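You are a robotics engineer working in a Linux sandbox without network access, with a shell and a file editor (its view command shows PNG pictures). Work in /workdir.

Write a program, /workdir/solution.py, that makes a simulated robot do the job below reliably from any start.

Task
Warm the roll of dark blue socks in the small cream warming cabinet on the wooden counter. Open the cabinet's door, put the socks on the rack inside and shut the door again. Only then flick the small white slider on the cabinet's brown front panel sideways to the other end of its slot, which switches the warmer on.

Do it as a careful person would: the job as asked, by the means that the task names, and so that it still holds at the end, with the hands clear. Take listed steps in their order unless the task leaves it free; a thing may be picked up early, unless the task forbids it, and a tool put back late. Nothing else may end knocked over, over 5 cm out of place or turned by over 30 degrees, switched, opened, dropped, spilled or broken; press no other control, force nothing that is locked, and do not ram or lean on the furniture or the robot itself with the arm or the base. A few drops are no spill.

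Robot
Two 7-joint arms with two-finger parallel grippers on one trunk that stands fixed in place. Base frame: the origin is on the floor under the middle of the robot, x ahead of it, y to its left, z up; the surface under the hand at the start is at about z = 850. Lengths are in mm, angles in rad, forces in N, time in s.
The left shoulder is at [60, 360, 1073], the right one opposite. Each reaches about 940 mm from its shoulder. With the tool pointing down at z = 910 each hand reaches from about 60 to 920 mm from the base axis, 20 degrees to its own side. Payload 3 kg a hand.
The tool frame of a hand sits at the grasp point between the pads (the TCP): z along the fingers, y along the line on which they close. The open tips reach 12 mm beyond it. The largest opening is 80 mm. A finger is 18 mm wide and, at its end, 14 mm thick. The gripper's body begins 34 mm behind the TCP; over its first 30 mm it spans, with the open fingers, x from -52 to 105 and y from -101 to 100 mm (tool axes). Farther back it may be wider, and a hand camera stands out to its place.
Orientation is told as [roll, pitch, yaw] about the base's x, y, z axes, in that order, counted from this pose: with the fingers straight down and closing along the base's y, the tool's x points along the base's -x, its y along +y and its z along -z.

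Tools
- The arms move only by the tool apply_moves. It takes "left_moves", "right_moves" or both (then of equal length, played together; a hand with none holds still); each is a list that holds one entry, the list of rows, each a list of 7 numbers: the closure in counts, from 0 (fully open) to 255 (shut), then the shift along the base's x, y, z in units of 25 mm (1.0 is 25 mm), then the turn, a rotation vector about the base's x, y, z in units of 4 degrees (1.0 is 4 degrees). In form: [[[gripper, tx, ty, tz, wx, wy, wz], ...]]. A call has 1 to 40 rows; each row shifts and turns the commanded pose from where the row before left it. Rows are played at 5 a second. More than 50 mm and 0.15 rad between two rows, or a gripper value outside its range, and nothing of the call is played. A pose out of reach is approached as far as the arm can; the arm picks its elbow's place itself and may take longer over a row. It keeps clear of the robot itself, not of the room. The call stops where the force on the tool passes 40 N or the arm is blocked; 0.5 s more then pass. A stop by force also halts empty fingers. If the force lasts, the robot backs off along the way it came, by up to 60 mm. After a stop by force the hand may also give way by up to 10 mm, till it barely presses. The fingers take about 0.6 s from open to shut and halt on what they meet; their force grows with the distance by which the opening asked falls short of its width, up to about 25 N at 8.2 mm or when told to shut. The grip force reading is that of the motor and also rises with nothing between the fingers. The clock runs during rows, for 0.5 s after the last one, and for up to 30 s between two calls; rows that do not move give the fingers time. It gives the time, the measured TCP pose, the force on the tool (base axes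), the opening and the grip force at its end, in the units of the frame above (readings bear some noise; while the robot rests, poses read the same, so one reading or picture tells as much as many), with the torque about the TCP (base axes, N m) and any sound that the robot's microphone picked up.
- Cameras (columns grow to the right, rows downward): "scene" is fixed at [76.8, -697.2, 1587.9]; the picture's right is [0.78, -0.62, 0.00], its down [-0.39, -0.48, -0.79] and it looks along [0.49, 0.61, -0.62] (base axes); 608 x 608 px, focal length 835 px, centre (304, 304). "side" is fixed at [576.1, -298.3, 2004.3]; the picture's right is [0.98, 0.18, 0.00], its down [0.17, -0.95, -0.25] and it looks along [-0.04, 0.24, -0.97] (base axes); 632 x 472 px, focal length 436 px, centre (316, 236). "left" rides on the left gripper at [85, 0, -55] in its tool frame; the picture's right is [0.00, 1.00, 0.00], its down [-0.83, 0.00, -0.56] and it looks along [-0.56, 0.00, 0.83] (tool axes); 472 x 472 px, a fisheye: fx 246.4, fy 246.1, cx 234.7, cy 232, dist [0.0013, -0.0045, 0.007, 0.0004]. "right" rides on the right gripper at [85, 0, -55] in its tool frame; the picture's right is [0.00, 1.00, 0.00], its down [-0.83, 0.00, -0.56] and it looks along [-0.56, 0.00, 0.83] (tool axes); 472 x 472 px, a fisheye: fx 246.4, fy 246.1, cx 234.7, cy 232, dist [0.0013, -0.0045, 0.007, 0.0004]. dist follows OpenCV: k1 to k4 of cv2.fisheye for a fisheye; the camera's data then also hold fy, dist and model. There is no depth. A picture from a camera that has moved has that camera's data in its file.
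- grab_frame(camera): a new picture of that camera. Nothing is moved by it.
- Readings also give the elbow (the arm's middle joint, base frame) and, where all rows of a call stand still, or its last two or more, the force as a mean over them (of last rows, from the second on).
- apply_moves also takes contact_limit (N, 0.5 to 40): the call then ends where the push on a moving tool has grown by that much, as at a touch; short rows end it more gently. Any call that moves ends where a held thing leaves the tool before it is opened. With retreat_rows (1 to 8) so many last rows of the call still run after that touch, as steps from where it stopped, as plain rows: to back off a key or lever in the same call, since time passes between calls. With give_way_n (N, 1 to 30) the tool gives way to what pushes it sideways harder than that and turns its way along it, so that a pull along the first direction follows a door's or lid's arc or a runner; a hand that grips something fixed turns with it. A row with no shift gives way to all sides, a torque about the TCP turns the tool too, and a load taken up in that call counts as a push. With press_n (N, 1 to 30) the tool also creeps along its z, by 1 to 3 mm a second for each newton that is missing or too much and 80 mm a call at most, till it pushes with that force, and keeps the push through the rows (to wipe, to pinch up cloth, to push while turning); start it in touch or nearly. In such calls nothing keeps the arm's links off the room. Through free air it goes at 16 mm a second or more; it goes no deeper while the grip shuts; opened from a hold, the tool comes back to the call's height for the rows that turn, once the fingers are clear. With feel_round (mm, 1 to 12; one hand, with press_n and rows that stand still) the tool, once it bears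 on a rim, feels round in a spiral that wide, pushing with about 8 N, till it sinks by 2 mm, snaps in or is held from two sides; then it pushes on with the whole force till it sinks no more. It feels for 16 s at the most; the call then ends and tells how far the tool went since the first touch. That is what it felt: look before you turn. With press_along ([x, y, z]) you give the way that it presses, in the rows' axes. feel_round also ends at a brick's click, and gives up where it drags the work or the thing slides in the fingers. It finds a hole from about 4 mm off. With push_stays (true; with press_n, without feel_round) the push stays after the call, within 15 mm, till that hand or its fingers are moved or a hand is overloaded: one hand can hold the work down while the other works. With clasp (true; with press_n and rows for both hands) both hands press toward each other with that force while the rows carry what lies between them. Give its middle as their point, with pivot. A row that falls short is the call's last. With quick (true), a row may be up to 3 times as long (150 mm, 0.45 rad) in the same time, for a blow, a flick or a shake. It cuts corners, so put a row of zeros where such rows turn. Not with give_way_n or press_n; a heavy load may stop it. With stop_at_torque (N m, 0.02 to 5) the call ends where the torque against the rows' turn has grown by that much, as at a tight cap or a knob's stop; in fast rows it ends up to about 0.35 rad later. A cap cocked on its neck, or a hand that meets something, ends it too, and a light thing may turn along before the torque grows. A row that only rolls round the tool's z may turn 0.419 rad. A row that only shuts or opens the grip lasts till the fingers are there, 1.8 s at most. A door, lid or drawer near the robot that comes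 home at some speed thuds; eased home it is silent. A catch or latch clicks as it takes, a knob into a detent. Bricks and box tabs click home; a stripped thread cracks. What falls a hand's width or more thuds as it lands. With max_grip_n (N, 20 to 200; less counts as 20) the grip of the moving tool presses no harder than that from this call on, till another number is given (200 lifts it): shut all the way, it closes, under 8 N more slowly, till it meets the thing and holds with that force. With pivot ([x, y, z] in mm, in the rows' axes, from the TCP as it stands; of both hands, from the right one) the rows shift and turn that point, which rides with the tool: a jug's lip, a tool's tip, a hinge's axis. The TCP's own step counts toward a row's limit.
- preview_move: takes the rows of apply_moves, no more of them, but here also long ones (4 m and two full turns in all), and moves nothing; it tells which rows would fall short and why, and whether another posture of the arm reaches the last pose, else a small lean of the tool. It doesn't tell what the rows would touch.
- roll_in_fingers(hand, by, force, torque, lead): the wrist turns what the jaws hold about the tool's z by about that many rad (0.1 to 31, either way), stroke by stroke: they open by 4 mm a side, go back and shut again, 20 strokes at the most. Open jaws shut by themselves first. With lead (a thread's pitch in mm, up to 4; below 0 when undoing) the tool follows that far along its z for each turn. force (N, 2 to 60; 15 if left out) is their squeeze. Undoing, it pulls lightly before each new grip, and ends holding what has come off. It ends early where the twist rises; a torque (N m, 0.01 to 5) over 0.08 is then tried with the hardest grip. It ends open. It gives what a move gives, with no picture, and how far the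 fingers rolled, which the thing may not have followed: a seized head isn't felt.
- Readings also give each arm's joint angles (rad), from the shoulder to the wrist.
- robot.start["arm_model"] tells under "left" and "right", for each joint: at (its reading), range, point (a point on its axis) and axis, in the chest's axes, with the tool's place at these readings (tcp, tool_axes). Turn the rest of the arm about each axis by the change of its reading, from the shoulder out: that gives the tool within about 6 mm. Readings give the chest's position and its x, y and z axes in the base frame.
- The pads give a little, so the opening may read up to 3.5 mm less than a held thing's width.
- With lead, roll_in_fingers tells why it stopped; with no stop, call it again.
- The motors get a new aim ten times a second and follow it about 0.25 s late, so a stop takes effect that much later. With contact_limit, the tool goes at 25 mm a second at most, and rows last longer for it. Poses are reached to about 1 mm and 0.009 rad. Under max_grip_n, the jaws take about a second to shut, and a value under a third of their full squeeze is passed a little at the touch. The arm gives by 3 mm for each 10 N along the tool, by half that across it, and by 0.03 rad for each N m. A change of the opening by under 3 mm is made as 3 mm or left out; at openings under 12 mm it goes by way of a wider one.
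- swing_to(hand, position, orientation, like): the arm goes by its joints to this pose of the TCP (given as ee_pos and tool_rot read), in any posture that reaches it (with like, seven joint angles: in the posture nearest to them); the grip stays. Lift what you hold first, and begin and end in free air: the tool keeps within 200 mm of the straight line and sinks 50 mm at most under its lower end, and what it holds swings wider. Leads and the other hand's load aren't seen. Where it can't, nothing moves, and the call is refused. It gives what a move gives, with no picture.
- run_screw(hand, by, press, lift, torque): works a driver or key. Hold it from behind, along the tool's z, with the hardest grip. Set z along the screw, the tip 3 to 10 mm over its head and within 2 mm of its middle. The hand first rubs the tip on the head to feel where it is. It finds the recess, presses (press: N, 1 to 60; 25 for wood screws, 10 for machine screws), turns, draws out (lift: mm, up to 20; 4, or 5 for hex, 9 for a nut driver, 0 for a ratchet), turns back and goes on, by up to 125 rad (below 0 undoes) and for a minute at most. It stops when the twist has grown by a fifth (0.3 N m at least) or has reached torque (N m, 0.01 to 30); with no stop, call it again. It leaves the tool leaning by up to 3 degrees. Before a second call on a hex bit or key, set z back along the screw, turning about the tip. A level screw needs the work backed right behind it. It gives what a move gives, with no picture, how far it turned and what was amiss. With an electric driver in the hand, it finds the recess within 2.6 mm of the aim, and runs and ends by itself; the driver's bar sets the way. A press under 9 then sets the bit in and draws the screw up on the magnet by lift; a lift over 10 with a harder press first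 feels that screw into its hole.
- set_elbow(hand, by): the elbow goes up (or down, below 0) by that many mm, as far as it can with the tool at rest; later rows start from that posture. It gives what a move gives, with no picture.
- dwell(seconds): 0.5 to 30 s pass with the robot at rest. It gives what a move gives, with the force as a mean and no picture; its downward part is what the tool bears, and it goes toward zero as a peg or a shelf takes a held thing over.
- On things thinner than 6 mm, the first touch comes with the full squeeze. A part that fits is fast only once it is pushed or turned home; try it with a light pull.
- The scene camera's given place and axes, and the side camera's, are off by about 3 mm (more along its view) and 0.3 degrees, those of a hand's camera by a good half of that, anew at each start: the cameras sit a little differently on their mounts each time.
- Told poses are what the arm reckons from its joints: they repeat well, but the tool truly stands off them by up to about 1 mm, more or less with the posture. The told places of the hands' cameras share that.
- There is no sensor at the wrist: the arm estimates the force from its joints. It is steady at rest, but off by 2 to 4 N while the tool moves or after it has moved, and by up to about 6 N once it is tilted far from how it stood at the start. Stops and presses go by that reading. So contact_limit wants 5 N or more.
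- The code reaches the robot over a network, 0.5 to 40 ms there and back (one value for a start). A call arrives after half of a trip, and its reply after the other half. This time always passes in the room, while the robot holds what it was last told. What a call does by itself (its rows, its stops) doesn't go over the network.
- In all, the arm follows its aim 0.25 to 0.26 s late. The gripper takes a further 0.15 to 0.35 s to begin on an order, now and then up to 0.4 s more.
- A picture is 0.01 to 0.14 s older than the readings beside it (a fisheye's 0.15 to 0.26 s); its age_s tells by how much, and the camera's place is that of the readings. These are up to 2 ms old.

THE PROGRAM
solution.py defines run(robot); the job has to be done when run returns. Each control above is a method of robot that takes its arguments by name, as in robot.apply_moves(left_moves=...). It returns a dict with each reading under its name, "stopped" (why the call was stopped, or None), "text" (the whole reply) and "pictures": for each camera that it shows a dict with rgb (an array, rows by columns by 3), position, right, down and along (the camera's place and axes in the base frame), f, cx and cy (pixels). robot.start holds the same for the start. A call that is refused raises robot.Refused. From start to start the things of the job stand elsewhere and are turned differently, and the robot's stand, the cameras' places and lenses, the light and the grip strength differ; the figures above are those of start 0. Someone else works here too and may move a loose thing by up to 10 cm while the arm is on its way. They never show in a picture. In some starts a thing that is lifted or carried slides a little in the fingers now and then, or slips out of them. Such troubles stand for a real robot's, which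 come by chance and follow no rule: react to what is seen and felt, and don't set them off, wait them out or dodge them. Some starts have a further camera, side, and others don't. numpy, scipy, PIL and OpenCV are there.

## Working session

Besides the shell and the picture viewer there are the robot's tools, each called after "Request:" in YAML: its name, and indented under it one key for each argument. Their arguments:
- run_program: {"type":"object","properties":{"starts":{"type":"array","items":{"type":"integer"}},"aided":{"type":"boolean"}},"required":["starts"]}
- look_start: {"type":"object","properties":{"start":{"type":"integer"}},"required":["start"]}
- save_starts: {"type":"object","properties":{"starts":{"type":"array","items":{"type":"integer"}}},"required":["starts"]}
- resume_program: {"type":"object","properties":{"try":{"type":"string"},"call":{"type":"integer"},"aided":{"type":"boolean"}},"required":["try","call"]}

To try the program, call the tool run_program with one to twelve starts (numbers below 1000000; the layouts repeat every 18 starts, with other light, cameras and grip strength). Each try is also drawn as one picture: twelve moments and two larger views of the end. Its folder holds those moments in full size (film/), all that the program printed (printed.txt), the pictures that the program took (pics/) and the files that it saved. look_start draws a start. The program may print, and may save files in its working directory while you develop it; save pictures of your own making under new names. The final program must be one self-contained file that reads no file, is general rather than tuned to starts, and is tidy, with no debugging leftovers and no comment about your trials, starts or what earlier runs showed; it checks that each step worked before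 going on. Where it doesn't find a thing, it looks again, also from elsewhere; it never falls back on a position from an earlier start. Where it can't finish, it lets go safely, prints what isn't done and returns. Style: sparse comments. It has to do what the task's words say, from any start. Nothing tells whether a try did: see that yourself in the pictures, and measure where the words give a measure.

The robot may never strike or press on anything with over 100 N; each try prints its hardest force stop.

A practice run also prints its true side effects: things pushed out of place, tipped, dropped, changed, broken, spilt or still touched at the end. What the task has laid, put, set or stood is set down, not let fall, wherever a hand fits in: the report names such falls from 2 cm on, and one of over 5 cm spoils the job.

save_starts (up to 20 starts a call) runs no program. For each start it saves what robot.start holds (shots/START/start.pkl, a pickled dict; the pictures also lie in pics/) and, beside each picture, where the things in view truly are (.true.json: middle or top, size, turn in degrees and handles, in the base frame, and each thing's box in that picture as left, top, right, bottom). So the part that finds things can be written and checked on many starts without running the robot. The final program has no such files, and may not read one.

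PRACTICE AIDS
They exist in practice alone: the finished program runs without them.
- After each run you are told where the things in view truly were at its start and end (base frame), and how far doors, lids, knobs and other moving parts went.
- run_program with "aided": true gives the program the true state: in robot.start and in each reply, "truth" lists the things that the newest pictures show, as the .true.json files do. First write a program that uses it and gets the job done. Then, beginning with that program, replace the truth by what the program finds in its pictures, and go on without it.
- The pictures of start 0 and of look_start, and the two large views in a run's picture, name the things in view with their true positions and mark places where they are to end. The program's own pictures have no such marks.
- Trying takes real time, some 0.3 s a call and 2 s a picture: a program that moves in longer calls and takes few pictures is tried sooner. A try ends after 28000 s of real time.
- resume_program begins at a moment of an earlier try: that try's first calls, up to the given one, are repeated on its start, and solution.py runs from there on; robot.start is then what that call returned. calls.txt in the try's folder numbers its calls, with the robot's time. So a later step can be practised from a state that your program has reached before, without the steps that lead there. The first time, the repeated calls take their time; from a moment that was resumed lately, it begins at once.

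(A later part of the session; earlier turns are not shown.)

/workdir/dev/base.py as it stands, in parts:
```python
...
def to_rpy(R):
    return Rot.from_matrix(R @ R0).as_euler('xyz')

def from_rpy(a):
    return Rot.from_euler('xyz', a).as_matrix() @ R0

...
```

```bash
cd /workdir; ls -R runs | head -50; cat runs/002_start0/printed.txt | head -70 | cut -c1-600; cat runs/002_start0/calls.txt | cut -c1-200
```

```text
runs:
002_start0

runs/002_start0:
calls.txt
film
film.png
grip.pkl
in0.pkl
in1.pkl
in2.pkl
in3.pkl
pics
pre.pkl
printed.txt
scene.pkl
side.pkl
solution.py

runs/002_start0/film:
00_0s.png
01_8s.png
02_8s.png
03_13s.png
04_13s.png
05_19s.png
06_19s.png
07_24s.png
08_24s.png
09_24s.png
10_24s.png
11_24s.png

runs/002_start0/pics:
000_left.json
000_left.png
000_right.json
000_right.png
000_scene.json
000_scene.png
000_side.json
000_side.png
004_left.json
004_left.png
008_left.json
008_left.png
021_right.json
021_right.png
023_right.json
023_right.png
{'stopped': None, 'text': 'every row is in reach', 'every row is in reach': '', 'truth': [{'name': 'towel warmer door', 'centre': [740.0, 84.0, 971.0], 'handles': [[700.0, -32.0, 971.0]], 'moves': 'turns', 'axis': [0.0, 0.0, -1.0], 'pivot': [732.0, 238.0, 864.0], 'now': 0.0, 'shut_open': [0.0, 105.0]}, {'name': 'rolled socks', 'centre': [643.0, -358.0, 880.0], 'size': [85.0, 70.0, 59.0], 'yaw': 108.0, 'tilt': 0, 'foot_top_z': [850.0, 909.0]}, {'name': 'towel warmer switch', 'centre': [725.0, -103.0, 960.0], 'handles': [[723.0, -103.0, 960.0]], 'moves': 'slides', 'axis': [0.0, -1.0, 0.0], 'now'
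left t 2.9 [560.1, 19.8, 1050.3] [-0.002, -1.041, -0.262] F [0.4, -1.7, -3.6] op 40.0 q [-1.141, -0.761, 1.543, 2.424, -0.684, -0.44, 1.363] None [] None
clock: 2.9
left_ee_pos: [560.1, 19.8, 1050.3]
left_tool_rot: [-0.002, -1.041, -0.262]
left_contact_force: [0.4, -1.7, -3.6]
left_wrist_torque: [-0.04, -0.43, 0.06]
left_opening: 40.0
left_gripper_force: 0.0
left_joint angles: [-1.141, -0.761, 1.543, 2.424, -0.684, -0.44, 1.363]
left_elbow: [45.0, 129.1, 1304.0]
right_ee_pos: [568.2, -264.6, 1208.5]
right_tool_rot: [0.0, 0.0, 0.0]
right_contact_force: [1.0, 1.6, 0.9]
right_wrist_torque: [-0.04, 0.07, 0.08]
right_opening: 80.0
right_gripper_force: 0.0
right_joint angles: [0.086, -0.143, 0.091, 1.88, 0.014, 1.405, 0.173]
right_elbow: [95.0, -348.9, 1397.1]
left joints allow a turn about the tool's z of: [5.411, -2.443]
chest position: [0.0, 0.1, 1073.0]
chest axes: [[1.0, 0.0, 0.0], [0.0, 1.0, -0.0002], [0.0, 0.0002, 1.0]]
['stopped', 'text', 'clock', 'left_ee_pos', 'left_tool_rot', 'left_contact_force', 'left_wrist_torque', 'left_opening', 'left_gripper_force', 'left_joint angles', 'left_elbow', 'right_ee_pos', 'right_tool_rot', 'right_contact_force', 'right_wrist_torque', 'right_opening', 'right_gripper_force', 'right_joint angles', 'right_elbow', "left joints allow a turn about the tool's z of", 'chest position', 'chest axes', 'truth', 'pictures']
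left t 4.4 [641.2, -15.9, 1005.1] [-0.005, -1.049, -0.26] F [1.9, -1.4, -2.6] op 40.0 q [-1.52, -0.873, 1.855, 2.128, -0.604, -0.442, 1.379] None [] None
left t 7.8 [699.0, -32.0, 971.9] [0.011, -1.052, -0.272] F [1.3, -1.7, -3.6] op 40.0 q [-1.747, -0.967, 2.016, 1.892, -0.586, -0.403, 1.389] None [] None
left t 9.4 [699.8, -32.4, 971.8] [-0.002, -1.053, -0.26] F [0.8, -2.0, -3.3] op 9.9 q [-1.752, -0.965, 2.019, 1.888, -0.585, -0.405, 1.391] None [] None
left t 10.4 [690.6, -31.3, 971.9] [-0.003, -1.047, -0.277] F [1.7, -3.9, 0.5] op 9.9 q [-1.726, -0.972, 1.986, 1.913, -0.63, -0.44, 1.436] None [] None
[('towel warmer door', 2.0, [734.0, 84.0, 971.0]), ('towel warmer switch', 0.0, [725.0, -103.0, 960.0]), ('towel warmer', None, [866.0, 45.0, 965.0]), ('towel warmer cord', None, [1031.0, -211.0, 868.0]), ('towel warmer plug', None, [1087.0, -250.0, 950.0])]
left t 11.3 [676.3, -28.4, 971.6] [-0.002, -1.049, -0.311] F [0.4, -2.9, 2.0] op 9.9 q [-1.684, -0.981, 1.953, 1.967, -0.613, -0.497, 1.419] None [] None
[('towel warmer door', 5.1, [726.0, 84.0, 971.0]), ('towel warmer switch', 0.0, [724.0, -103.0, 960.0]), ('towel warmer', None, [866.0, 45.0, 965.0]), ('towel warmer cord', None, [1031.0, -211.0, 868.0])]
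left t 12.6 [630.9, -14.5, 972.1] [0.002, -1.049, -0.426] F [1.3, -5.4, 4.5] op 9.9 q [-1.82, -0.658, 2.313, 2.208, -0.155, -0.578, 0.623] None [] None
[('towel warmer door', 15.1, [699.0, 87.0, 971.0]), ('towel warmer switch', 0.0, [724.0, -103.0, 960.0]), ('towel warmer', None, [866.0, 45.0, 965.0])]
left t 13.3 [626.4, -12.6, 972.2] [0.0, -1.045, -0.428] F [0.8, -3.5, 3.2] op 9.9 q [-1.913, -0.59, 2.454, 2.229, -0.026, -0.576, 0.435] None [] None
[('towel warmer door', 16.1, [697.0, 88.0, 971.0]), ('towel warmer switch', 0.0, [724.0, -103.0, 960.0]), ('towel warmer', None, [866.0, 45.0, 965.0])]
left t 14.1 [624.7, -12.0, 972.3] [0.003, -1.044, -0.44] F [1.0, -4.2, 3.1] op 9.9 q [-1.937, -0.574, 2.485, 2.236, -0.016, -0.581, 0.4] None [] None
[('towel warmer door', 16.5, [695.0, 88.0, 971.0]), ('towel warmer switch', 0.0, [724.0, -103.0, 960.0]), ('towel warmer', None, [866.0, 45.0, 965.0])]
left t 14.8 [623.7, -11.5, 972.1] [0.004, -1.042, -0.441] F [1.7, -3.4, 2.8] op 9.9 q [-1.939, -0.572, 2.485, 2.239, -0.021, -0.581, 0.4] None [] None
[('towel warmer door', 16.7, [695.0, 88.0, 971.0]), ('towel warmer switch', 0.0, [724.0, -103.0, 960.0]), ('towel warmer', None, [866.0, 45.0, 965.0])]
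left t 15.6 [620.4, -10.0, 972.1] [0.007, -1.037, -0.447] F [0.5, -5.3, -1.3] op 9.9 q [-2.004, -0.536, 2.58, 2.251, 0.051, -0.581, 0.293] None [] None
[('towel warmer door', 17.4, [693.0, 89.0, 971.0]), ('towel warmer switch', 0.0, [724.0, -103.0, 960.0]), ('towel warmer', None, [866.0, 45.0, 965.0])]
left t 17.5 [620.1, -9.9, 972.1] [0.002, -1.037, -0.443] F [2.1, -1.6, -2.7] op 40.0 q [-2.007, -0.534, 2.581, 2.253, 0.047, -0.581, 0.297] None [] None
left t 18.7 [591.1, 5.9, 994.6] [0.021, -1.029, -0.459] F [2.0, -2.7, -2.2] op 40.0 q [-1.761, -0.471, 2.321, 2.377, -0.042, -0.574, 0.405] None [] None
right t 21.5 [562.1, -56.3, 1052.7] [0.04, -0.77, 0.312] F [6.9, -7.8, 10.9] op 80.0 q [-0.155, -0.014, 0.574, 2.37, -1.107, 0.031, 1.189] None [] None
right t 22.3 [562.9, -55.2, 1052.3] [0.042, -0.768, 0.316] F [6.3, -8.3, 9.7] op 80.0 q [-0.155, -0.009, 0.576, 2.367, -1.103, 0.031, 1.18] None [] None
right t 23.1 [562.9, -55.2, 1052.3] [0.042, -0.768, 0.316] F [6.2, -8.6, 10.0] op 80.0 q [-0.155, -0.009, 0.576, 2.367, -1.103, 0.031, 1.182] None [] None
right t 23.9 [563.5, -54.4, 1051.9] [0.042, -0.768, 0.318] F [5.2, -8.8, 10.1] op 80.0 q [-0.155, -0.003, 0.576, 2.363, -1.107, 0.031, 1.182] None [] None
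1 0.1 s preview_move
2 2.9 s apply_moves
3 4.4 s apply_moves
4 4.5 s grab_frame
5 7.8 s apply_moves
6 9.4 s apply_moves
7 9.4 s grab_frame
8 10.4 s apply_moves
9 11.3 s apply_moves
10 12.6 s apply_moves
11 13.3 s apply_moves
12 14.1 s apply_moves
13 14.8 s apply_moves
14 15.6 s apply_moves
15 17.5 s apply_moves
16 18.7 s apply_moves
17 21.5 s apply_moves
18 21.6 s grab_frame
19 22.3 s apply_moves
20 22.4 s grab_frame
21 23.1 s apply_moves
22 23.1 s grab_frame
23 23.9 s apply_moves
24 23.9 s grab_frame
25 24.0 s grab_frame
26 24.0 s grab_frame
```

View /workdir/runs/002_start0/film.png

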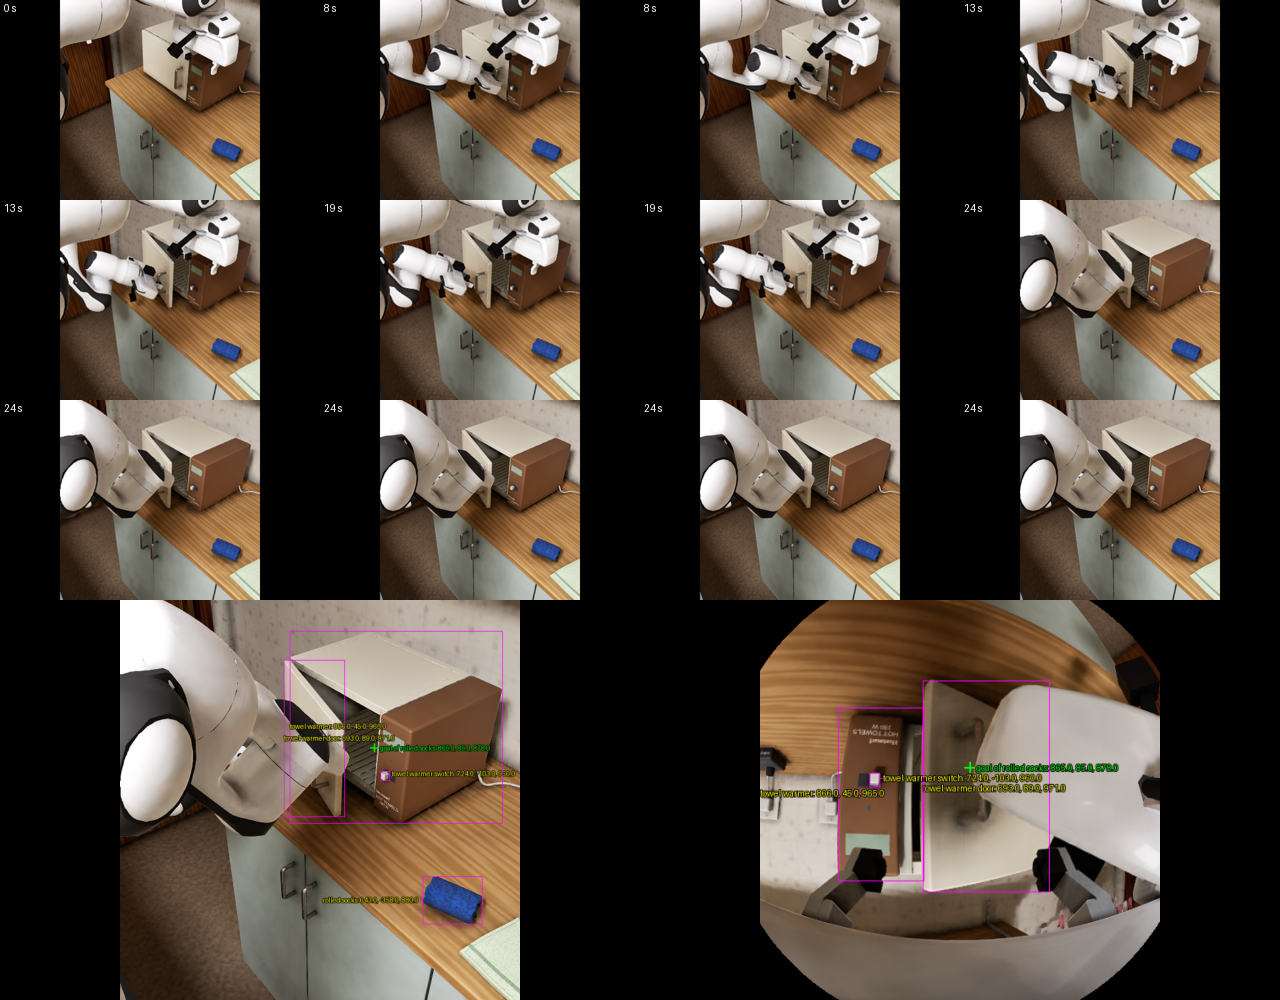

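```bash
cd /workdir; cat > dev/kin.py <<'E'
class Arm:
    def __init__(s, model, chest, axes):
        A = np.array(axes, float).T
        s.at = np.array(model['at']); s.lo, s.hi = np.array(model['range']).T
        s.pt = np.array(model['point']) @ A.T + chest
        s.ax = np.array(model['axis']) @ A.T
        s.ax /= np.linalg.norm(s.ax, axis=1)[:, None]
        s.tcp = A @ model['tcp'] + chest
        s.rot = Rot.from_matrix(A @ np.array(model['tool_axes']).T).as_matrix()
        s.K = np.array([np.cross(np.eye(3), a) for a in s.ax]); s.K2 = s.K @ s.K
    def chain(s, q):
        d = np.atleast_2d(q) - s.at
        n = len(d)
        R = np.empty((8, n, 3, 3)); t = np.empty((8, n, 3)); R[0] = np.eye(3); t[0] = 0
        S = np.eye(3) + np.sin(d.T)[..., None, None] * s.K[:, None] + (1 - np.cos(d.T))[..., None, None] * s.K2[:, None]
        for j in range(7):
            R[j + 1] = R[j] @ S[j]
            t[j + 1] = t[j] + R[j] @ s.pt[j] - R[j + 1] @ s.pt[j]
        return R, t
    def fk(s, q):
        R, t = s.chain(q)
        return R[7] @ s.tcp + t[7], R[7] @ s.rot
    def jac(s, q):
        R, t = s.chain(q)
        p = R[7] @ s.tcp + t[7]
        a = np.einsum('jnab,jb->nja', R[:7], s.ax)
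        o = np.einsum('jnab,jb->nja', R[:7], s.pt) + t[:7].transpose(1, 0, 2)
        J = np.concatenate([np.cross(a, p[:, None] - o) / 1000, a], 2).transpose(0, 2, 1)
        return p, R[7] @ s.rot, J
E
cat > dev/t1.py <<'E'
exec(open('dev/base.py').read()); exec(open('dev/kin.py').read())
np.set_printoptions(precision=3, suppress=True, linewidth=150)
S = pickle.load(open('shots/0/start.pkl','rb'))
A = {h: Arm(S['arm_model'][h], np.array(S['chest position']), S['chest axes']) for h in ('left','right')}
a = A['left']
log = [([560.1, 19.8, 1050.3],[-0.002, -1.041, -0.262],[-1.141, -0.761, 1.543, 2.424, -0.684, -0.44, 1.363]),
([641.2, -15.9, 1005.1],[-0.005, -1.049, -0.26],[-1.52, -0.873, 1.855, 2.128, -0.604, -0.442, 1.379]),
([699.0, -32.0, 971.9],[0.011, -1.052, -0.272],[-1.747, -0.967, 2.016, 1.892, -0.586, -0.403, 1.389]),
([676.3, -28.4, 971.6],[-0.002, -1.049, -0.311],[-1.684, -0.981, 1.953, 1.967, -0.613, -0.497, 1.419])]
def track(a,q,P,Q,n=100,rw=1):
    p0,R0_=a.fk(q); p0=p0[0];R0_=R0_[0]; w=Rot.from_matrix(Q@R0_.T).as_rotvec()
    for k in range(1,n+1):
        pt=p0+(P-p0)*k/n; Rt=Rot.from_rotvec(w*k/n).as_matrix()@R0_
        for _ in range(2):
            p,R,J=a.jac(q)
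            e=np.r_[(pt-p[0])/1000,Rot.from_matrix(Rt@R[0].T).as_rotvec()]
            q=q+np.linalg.pinv(J[0])@e
    return q
q=np.array(S['left_joint angles'])
for p,r,qq in log:
    P,R=a.fk(np.array(qq)); print(P[0]-p,to_rpy(R[0])-r)
    print(' pinv',track(a,q,np.array(p),from_rpy(r)),'\n real',np.array(qq)); q=np.array(qq)
a=A['right'];q=np.array(S['right_joint angles'])
print(track(a,q,np.array([562.1, -56.3, 1052.7]),from_rpy([0.04, -0.77, 0.312])),[-0.155, -0.014, 0.574, 2.37, -1.107, 0.031, 1.189])
for h in A:
    R,t=A[h].chain(np.zeros(7))
    print(h,'zero pose points'); print(np.array([R[j,0]@A[h].pt[j]+t[j,0] for j in range(7)])); print(np.array([R[j,0]@A[h].ax[j] for j in range(7)])); print(A[h].fk(np.zeros(7)))
E
python3 dev/t1.py
```

```text
[-0.455 -0.963 -0.204] [ 0.004  0.001 -0.005]
 pinv [-1.134 -0.708  1.573  2.447 -0.553 -0.42   1.213] 
 real [-1.141 -0.761  1.543  2.424 -0.684 -0.44   1.363]
[-0.505 -0.198 -0.221] [ 0.002  0.    -0.001]
 pinv [-1.52  -0.882  1.846  2.123 -0.625 -0.447  1.406] 
 real [-1.52  -0.873  1.855  2.128 -0.604 -0.442  1.379]
[-0.312 -0.207 -0.898] [ 0.001  0.    -0.   ]
 pinv [-1.747 -0.968  2.011  1.889 -0.598 -0.404  1.403] 
 real [-1.747 -0.967  2.016  1.892 -0.586 -0.403  1.389]
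[-0.148 -0.647  0.268] [ 0.001 -0.    -0.001]
 pinv [-1.693 -0.963  1.975  1.975 -0.581 -0.491  1.37 ] 
 real [-1.684 -0.981  1.953  1.967 -0.613 -0.497  1.419]
[-0.14  -0.013  0.56   2.367 -1.117  0.034  1.199] [-0.155, -0.014, 0.574, 2.37, -1.107, 0.031, 1.189]
left zero pose points
[[  60.     359.9   1073.   ]
 [  60.     359.9   1073.   ]
 [  60.014  359.929 1388.999]
 [ 142.481  359.931 1388.966]
 [  59.944  359.897 1772.946]
 [  59.944  359.897 1772.946]
 [ -28.068  359.924 1879.934]]
[[ 0.  0. -1.]
 [-0.  1.  0.]
 [ 0. -0. -1.]
 [ 0.  1.  0.]
 [ 0.  0. -1.]
 [ 0.  1.  0.]
 [-0.  0. -1.]]
(array([[ -28.053,  359.83 , 1979.934]]), array([[[ 1.,  0.,  0.],
        [-0.,  1., -0.],
        [-0.,  0.,  1.]]]))
right zero pose points
[[  60.    -360.1   1073.   ]
 [  60.    -360.1   1073.   ]
 [  60.007 -360.129 1389.03 ]
 [ 142.538 -360.114 1389.007]
 [  60.006 -360.111 1772.983]
 [  60.006 -360.111 1772.983]
 [ -27.923 -360.147 1879.979]]
[[ 0.  0.  1.]
 [ 0.  1.  0.]
 [ 0. -0.  1.]
 [-0.  1.  0.]
 [ 0.  0.  1.]
 [-0.  1.  0.]
 [-0. -0.  1.]]
(array([[ -27.925, -360.129, 1979.979]]), array([[[ 1., -0., -0.],
        [ 0.,  1., -0.],
        [ 0.,  0.,  1.]]]))
```

View /workdir/runs/002_start0/film/04_13s.png

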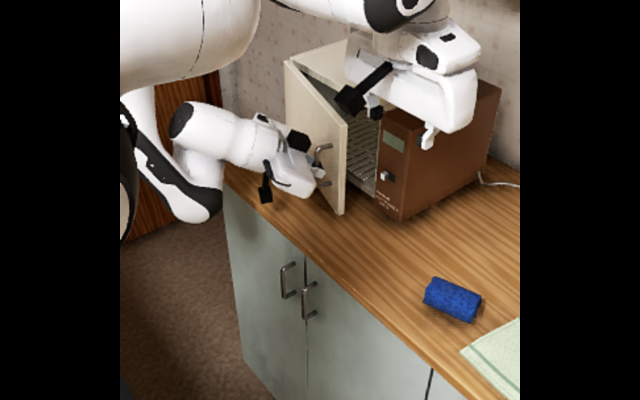

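```bash
cd /workdir; cat > dev/util.py <<'E'
import json, glob, pickle, numpy as np, cv2
from PIL import Image
np.set_printoptions(precision=3, suppress=True, linewidth=170)
def load(i):
    S = pickle.load(open(f'/workdir/shots/{i}/start.pkl','rb'))
    th = {}
    for f in glob.glob(f'/workdir/shots/{i}/pics/*.true.json'):
        for t in json.load(open(f))['things']: th[t['name']] = t
    return S, th
def true_frame(th):
    d = th['towel warmer door']; ax = th['towel warmer switch']['axis']
    yaw = np.radians(round(np.degrees(np.arctan2(ax[1], ax[0])) + 90))
    return np.array([d['pivot'][0], d['pivot'][1], yaw])
def c2b(f, P):
    c, s = np.cos(f[2]), np.sin(f[2]); P = np.asarray(P, float)
    return np.stack([f[0] + c * P[..., 0] - s * P[..., 1], f[1] + s * P[..., 0] + c * P[..., 1], P[..., 2]], -1)
def b2c(f, P):
    c, s = np.cos(f[2]), np.sin(f[2]); P = np.asarray(P, float); x = P[..., 0] - f[0]; y = P[..., 1] - f[1]
    return np.stack([c * x + s * y, -s * x + c * y, P[..., 2]], -1)
def proj(c, P):
    d = np.asarray(P, float) - c['position']
    x, y, z = d @ c['right'], d @ c['down'], d @ c['along']
    if c.get('model') == 'fisheye':
        r = np.hypot(x, y) + 1e-9; t = np.arctan2(r, z); k = c['dist']
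        td = t * (1 + k[0] * t**2 + k[1] * t**4 + k[2] * t**6 + k[3] * t**8)
        return np.stack([c['cx'] + c['f'] * td * x / r, c['cy'] + c['fy'] * td * y / r], -1)
    z = np.where(z > 1, z, np.nan)
    return np.stack([c['cx'] + c['f'] * x / z, c['cy'] + c['f'] * y / z], -1)
def ray(c, u, v):
    x = (u - c['cx']) / c['f']; y = (v - c['cy']) / c.get('fy', c['f'])
    if c.get('model') == 'fisheye':
        td = np.hypot(x, y); t = td; k = c['dist']
        for _ in range(8): t = td / (1 + k[0] * t**2 + k[1] * t**4 + k[2] * t**6 + k[3] * t**8)
        d = np.array([np.sin(t) * x / td, np.sin(t) * y / td, np.cos(t)])
    else: d = np.array([x, y, 1.0])
    d = d[0] * c['right'] + d[1] * c['down'] + d[2] * c['along']
    return d / np.linalg.norm(d)
def tri(obs):
    A = np.zeros((3, 3)); b = np.zeros(3)
    for o, d in obs:
        M = np.eye(3) - np.outer(d, d); A += M; b += M @ o
    p = np.linalg.solve(A, b)
    return p, [round(float(np.linalg.norm(np.cross(p - o, d))), 1) for o, d in obs]
def box_edges(lo, hi):
    E = []
    for a in range(3):
        b, c = (a + 1) % 3, (a + 2) % 3
        for i in (lo, hi):
            for j in (lo, hi):
                p = np.zeros(3); p[b] = i[b]; p[c] = j[c]; q = p.copy(); p[a] = lo[a]; q[a] = hi[a]; E.append((p, q))
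    return E
def draw(im, c, edges, col, s=1):
    for p, q in edges:
        uv = proj(c, np.linspace(p, q, 40))
        ok = np.isfinite(uv).all(1) & (np.abs(uv) < 3000).all(1)
        if ok.sum() > 1: cv2.polylines(im, [np.round(((uv[ok] + .5) * s - .5) * 16).astype(np.int32)], False, col, 1, cv2.LINE_AA, 4)
def up(c, s):
    return cv2.resize(np.ascontiguousarray(c['rgb']), None, fx=s, fy=s, interpolation=cv2.INTER_CUBIC)
def save(name, ims, cols=None):
    cols = cols or len(ims); h = max(i.shape[0] for i in ims); w = max(i.shape[1] for i in ims)
    W = np.zeros((h * ((len(ims) + cols - 1) // cols), w * cols, 3), np.uint8)
    for k, i in enumerate(ims): W[k // cols * h:k // cols * h + i.shape[0], k % cols * w:k % cols * w + i.shape[1]] = i
    Image.fromarray(W).save(f'/workdir/pics/{name}.png')
E
cat > dev/body.py <<'E'
def rod(a, b, r, n):
    return [(*p, r) for p in np.linspace(a, b, n)]
# right arm at zero readings, from its shoulder
LINKS = {
 0: rod((0,0,-300),(0,0,-200),85,2),
 1: rod((0,0,-170),(0,0,-100),62,2) + rod((0,-70,0),(0,-20,0),62,2),
 2: rod((0,70,0),(0,20,0),62,2) + rod((0,20,70),(0,0,170),62,3),
 3: rod((0,0,210),(10,10,260),62,2) + rod((82,20,316),(82,60,316),58,2),
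 4: rod((82,-20,316),(82,-60,316),58,2) + rod((30,-25,360),(0,0,415),62,2),
 5: rod((0,0,460),(0,20,495),60,2) + rod((0,55,530),(0,70,560),44,2)+ rod((0,85,590),(0,92,660),38,3) + rod((0,35,700),(0,80,700),54,2),
 6: [(0,-5,700,52),(-45,0,700,52)] + rod((-88,0,660),(-88,0,735),50,3),
}
E
cat > dev/t2.py <<'E'
exec(open('dev/base.py').read()); exec(open('dev/kin.py').read()); exec(open('dev/util.py').read()); exec(open('dev/body.py').read())
ims=[]
for i,cam in [(3,'scene'),(9,'scene'),(12,'scene'),(0,'side'),(16,'side'),(17,'side')]:
    S,th=load(i); f=true_frame(th); c=S['pictures'][cam]; im=up(c,1)
    for lo,hi,col in [((-185,-1500,820),(375,65,850),(255,0,0)),((150,-1500,1335),(375,200,1360),(255,255,0)),((0,-388,858),(268,2,1080),(0,255,0))]:
        draw(im,c,[(c2b(f,p),c2b(f,q)) for p,q in box_edges(lo,hi)],col)
    draw(im,c,box_edges((-170,-500,700),(170,500,740)),(0,255,255))
    for h,sg in (('left',-1),('right',1)):
        a=Arm(S['arm_model'][h], np.array(S['chest position']), S['chest axes'])
        R0_,t0=a.chain(np.zeros(7)); R,t=a.chain(np.array(S[h+'_joint angles']))
        for j,L in LINKS.items():
            L=np.array(L,float); P=L[:,:3]*[1,sg,1]+a.pt[0]
            P=(P-t0[j,0])@R0_[j,0]; P=P@R[j,0].T+t[j,0]
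            for p,r in zip(P,L[:,3]):
                uv=proj(c,p)
                if np.isfinite(uv).all(): cv2.circle(im,tuple(int(x) for x in uv),int(r*c['f']/((p-c['position'])@c['along'])),(255,0,255),1,cv2.LINE_AA)
    ims.append(im)
save('ov',ims,3)
E
python3 dev/t2.py
```

```text
(no output)
```

View /workdir/pics/ov.png

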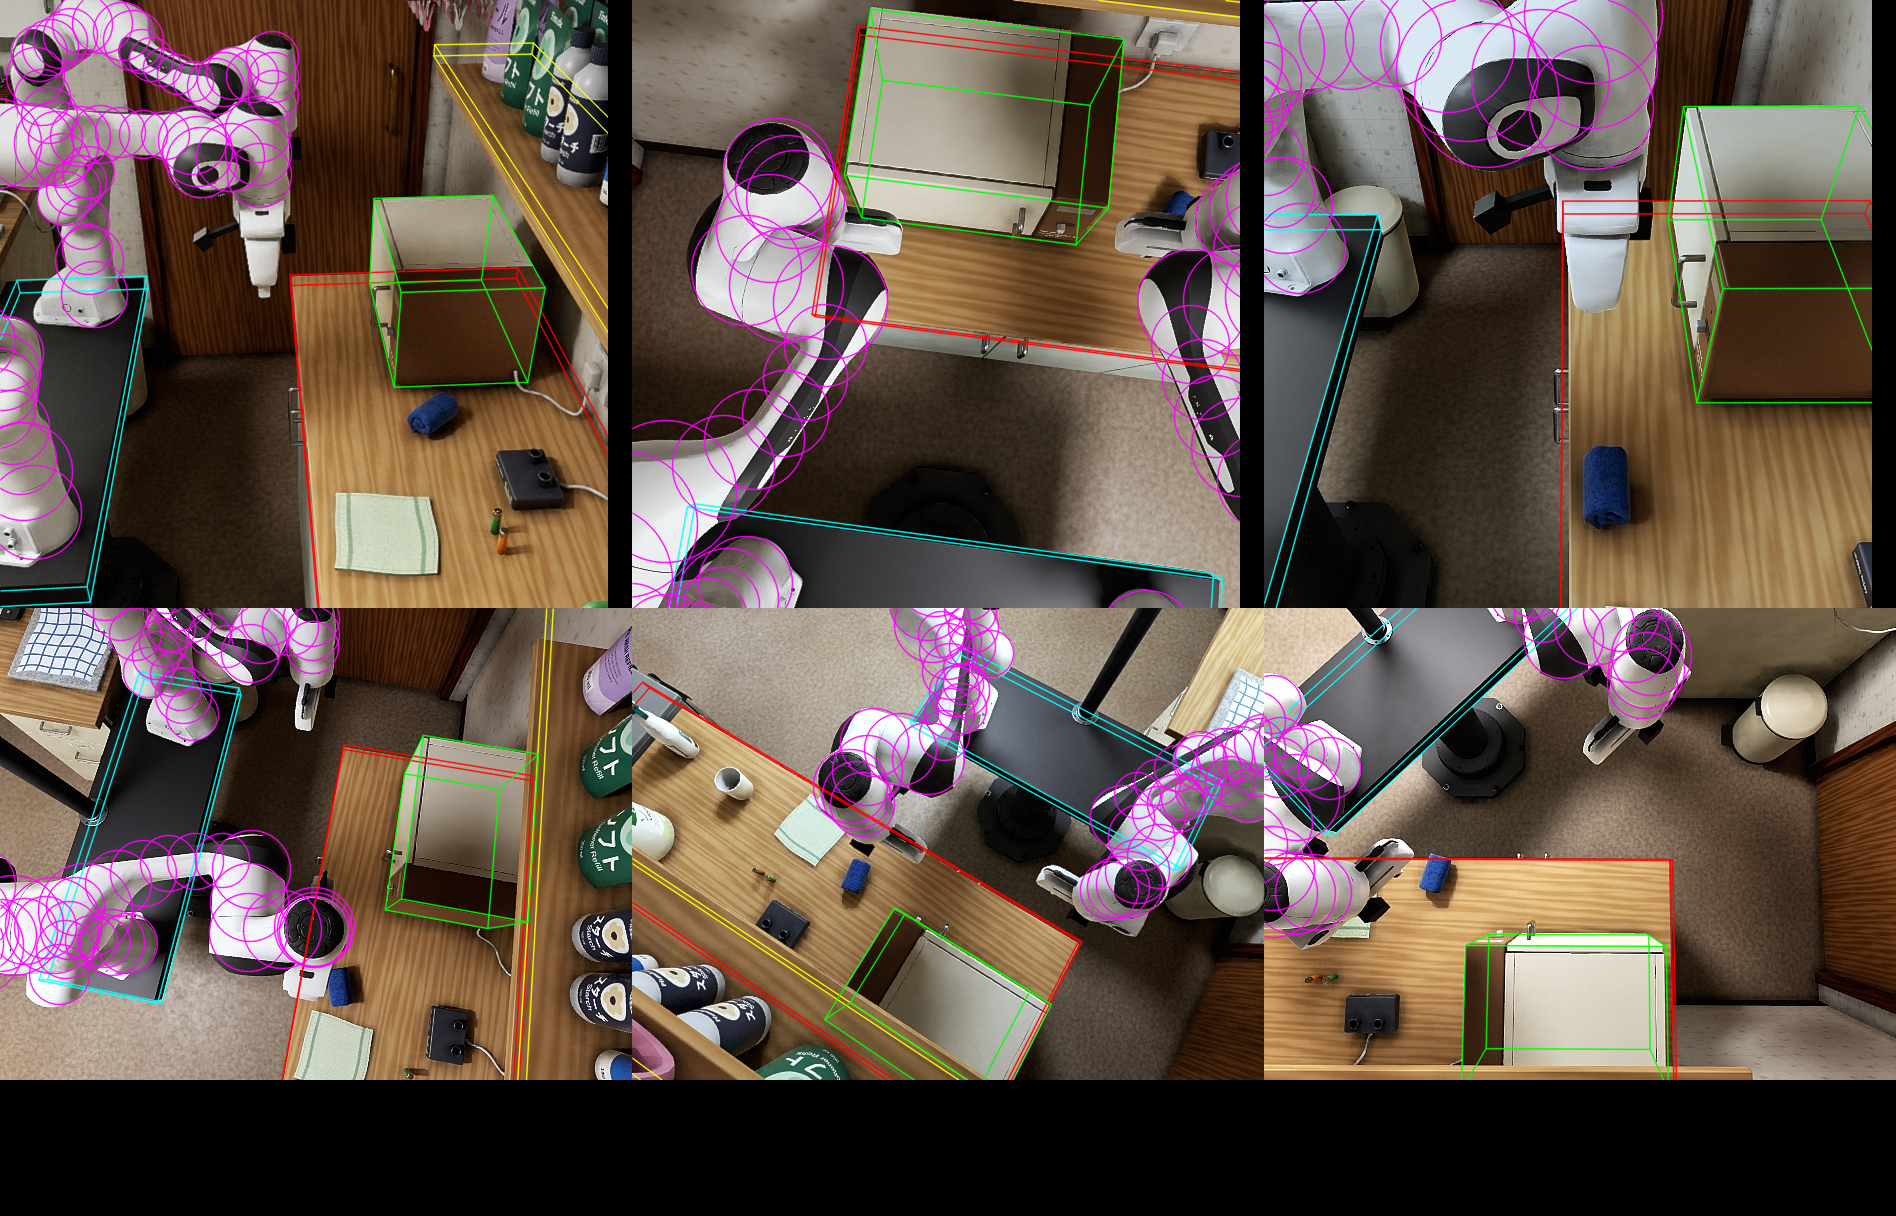

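```bash
cd /workdir; cat > dev/t3.py <<'E'
exec(open('dev/base.py').read()); exec(open('dev/kin.py').read()); exec(open('dev/util.py').read())
ims=[]
for i,cam,h in [(12,'scene','right'),(0,'scene','right'),(14,'scene','left'),(6,'scene','left'),(10,'scene','right'),(15,'scene','right')]:
    S,th=load(i); c=S['pictures'][cam]; s=2; im=up(c,s)
    p=np.array(S[h+'_ee_pos']); R=from_rpy(S[h+'_tool_rot']); sg=1 if h=='right' else -1
    for lo,hi,col in [((-20,-101,-50),(20,101,-34),(255,0,0)),((-31,-101,-100),(31,101,-50),(255,0,0)),((65,-18,-75),(105,18,-35),(0,255,0)),((-52,-22,-105),(-30,22,-45),(0,255,255)),
        ((-35,min(0,-88*sg),-150),(35,max(0,-88*sg),-105),(255,255,0)),((-9,40,-10),(9,54,12),(255,0,255)),((-9,-54,-10),(9,-40,12),(255,0,255))]:
        draw(im,c,[(p+R@a,p+R@b) for a,b in box_edges(lo,hi)],col,s)
    uv=(proj(c,p+R@[15,0,-70])*s).astype(int); x0=np.clip(uv[0]-300,0,im.shape[1]-600); y0=np.clip(uv[1]-250,0,im.shape[0]-500)
    ims.append(im[y0:y0+500,x0:x0+600])
save('ov',ims,3)
def obs(i,cam,u,v):
    S,th=load(i); f=true_frame(th); c=S['pictures'][cam]; o=b2c(f,c['position']); return o, b2c(f,c['position']+ray(c,u,v))-o
print('shelf corner',tri([obs(3,'scene',438,65),obs(0,'side',536,32),obs(17,'side',1751-1264,1067-608)]))
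for o,d in [obs(17,'side',1820-1264,1002-608),obs(17,'side',1820-1264,860-608),obs(17,'side',1680-1264,1000-608)]: print('floor',o+d*(0-o[2])/d[2])
o,d=obs(16,'side',1085-632,712-608); f=true_frame(load(16)[1]); print('post',c2b(f,o+d*(740-o[2])/d[2]))
E
python3 dev/t3.py
```

```text
shelf corner (array([ 126.039,   58.41 , 1356.04 ]), [5.3, 0.1, 5.4])
floor [364.95  861.293   0.   ]
floor [-242.186  891.735    0.   ]
floor [359.283 263.895   0.   ]
post [-164.061    1.571  740.   ]
```

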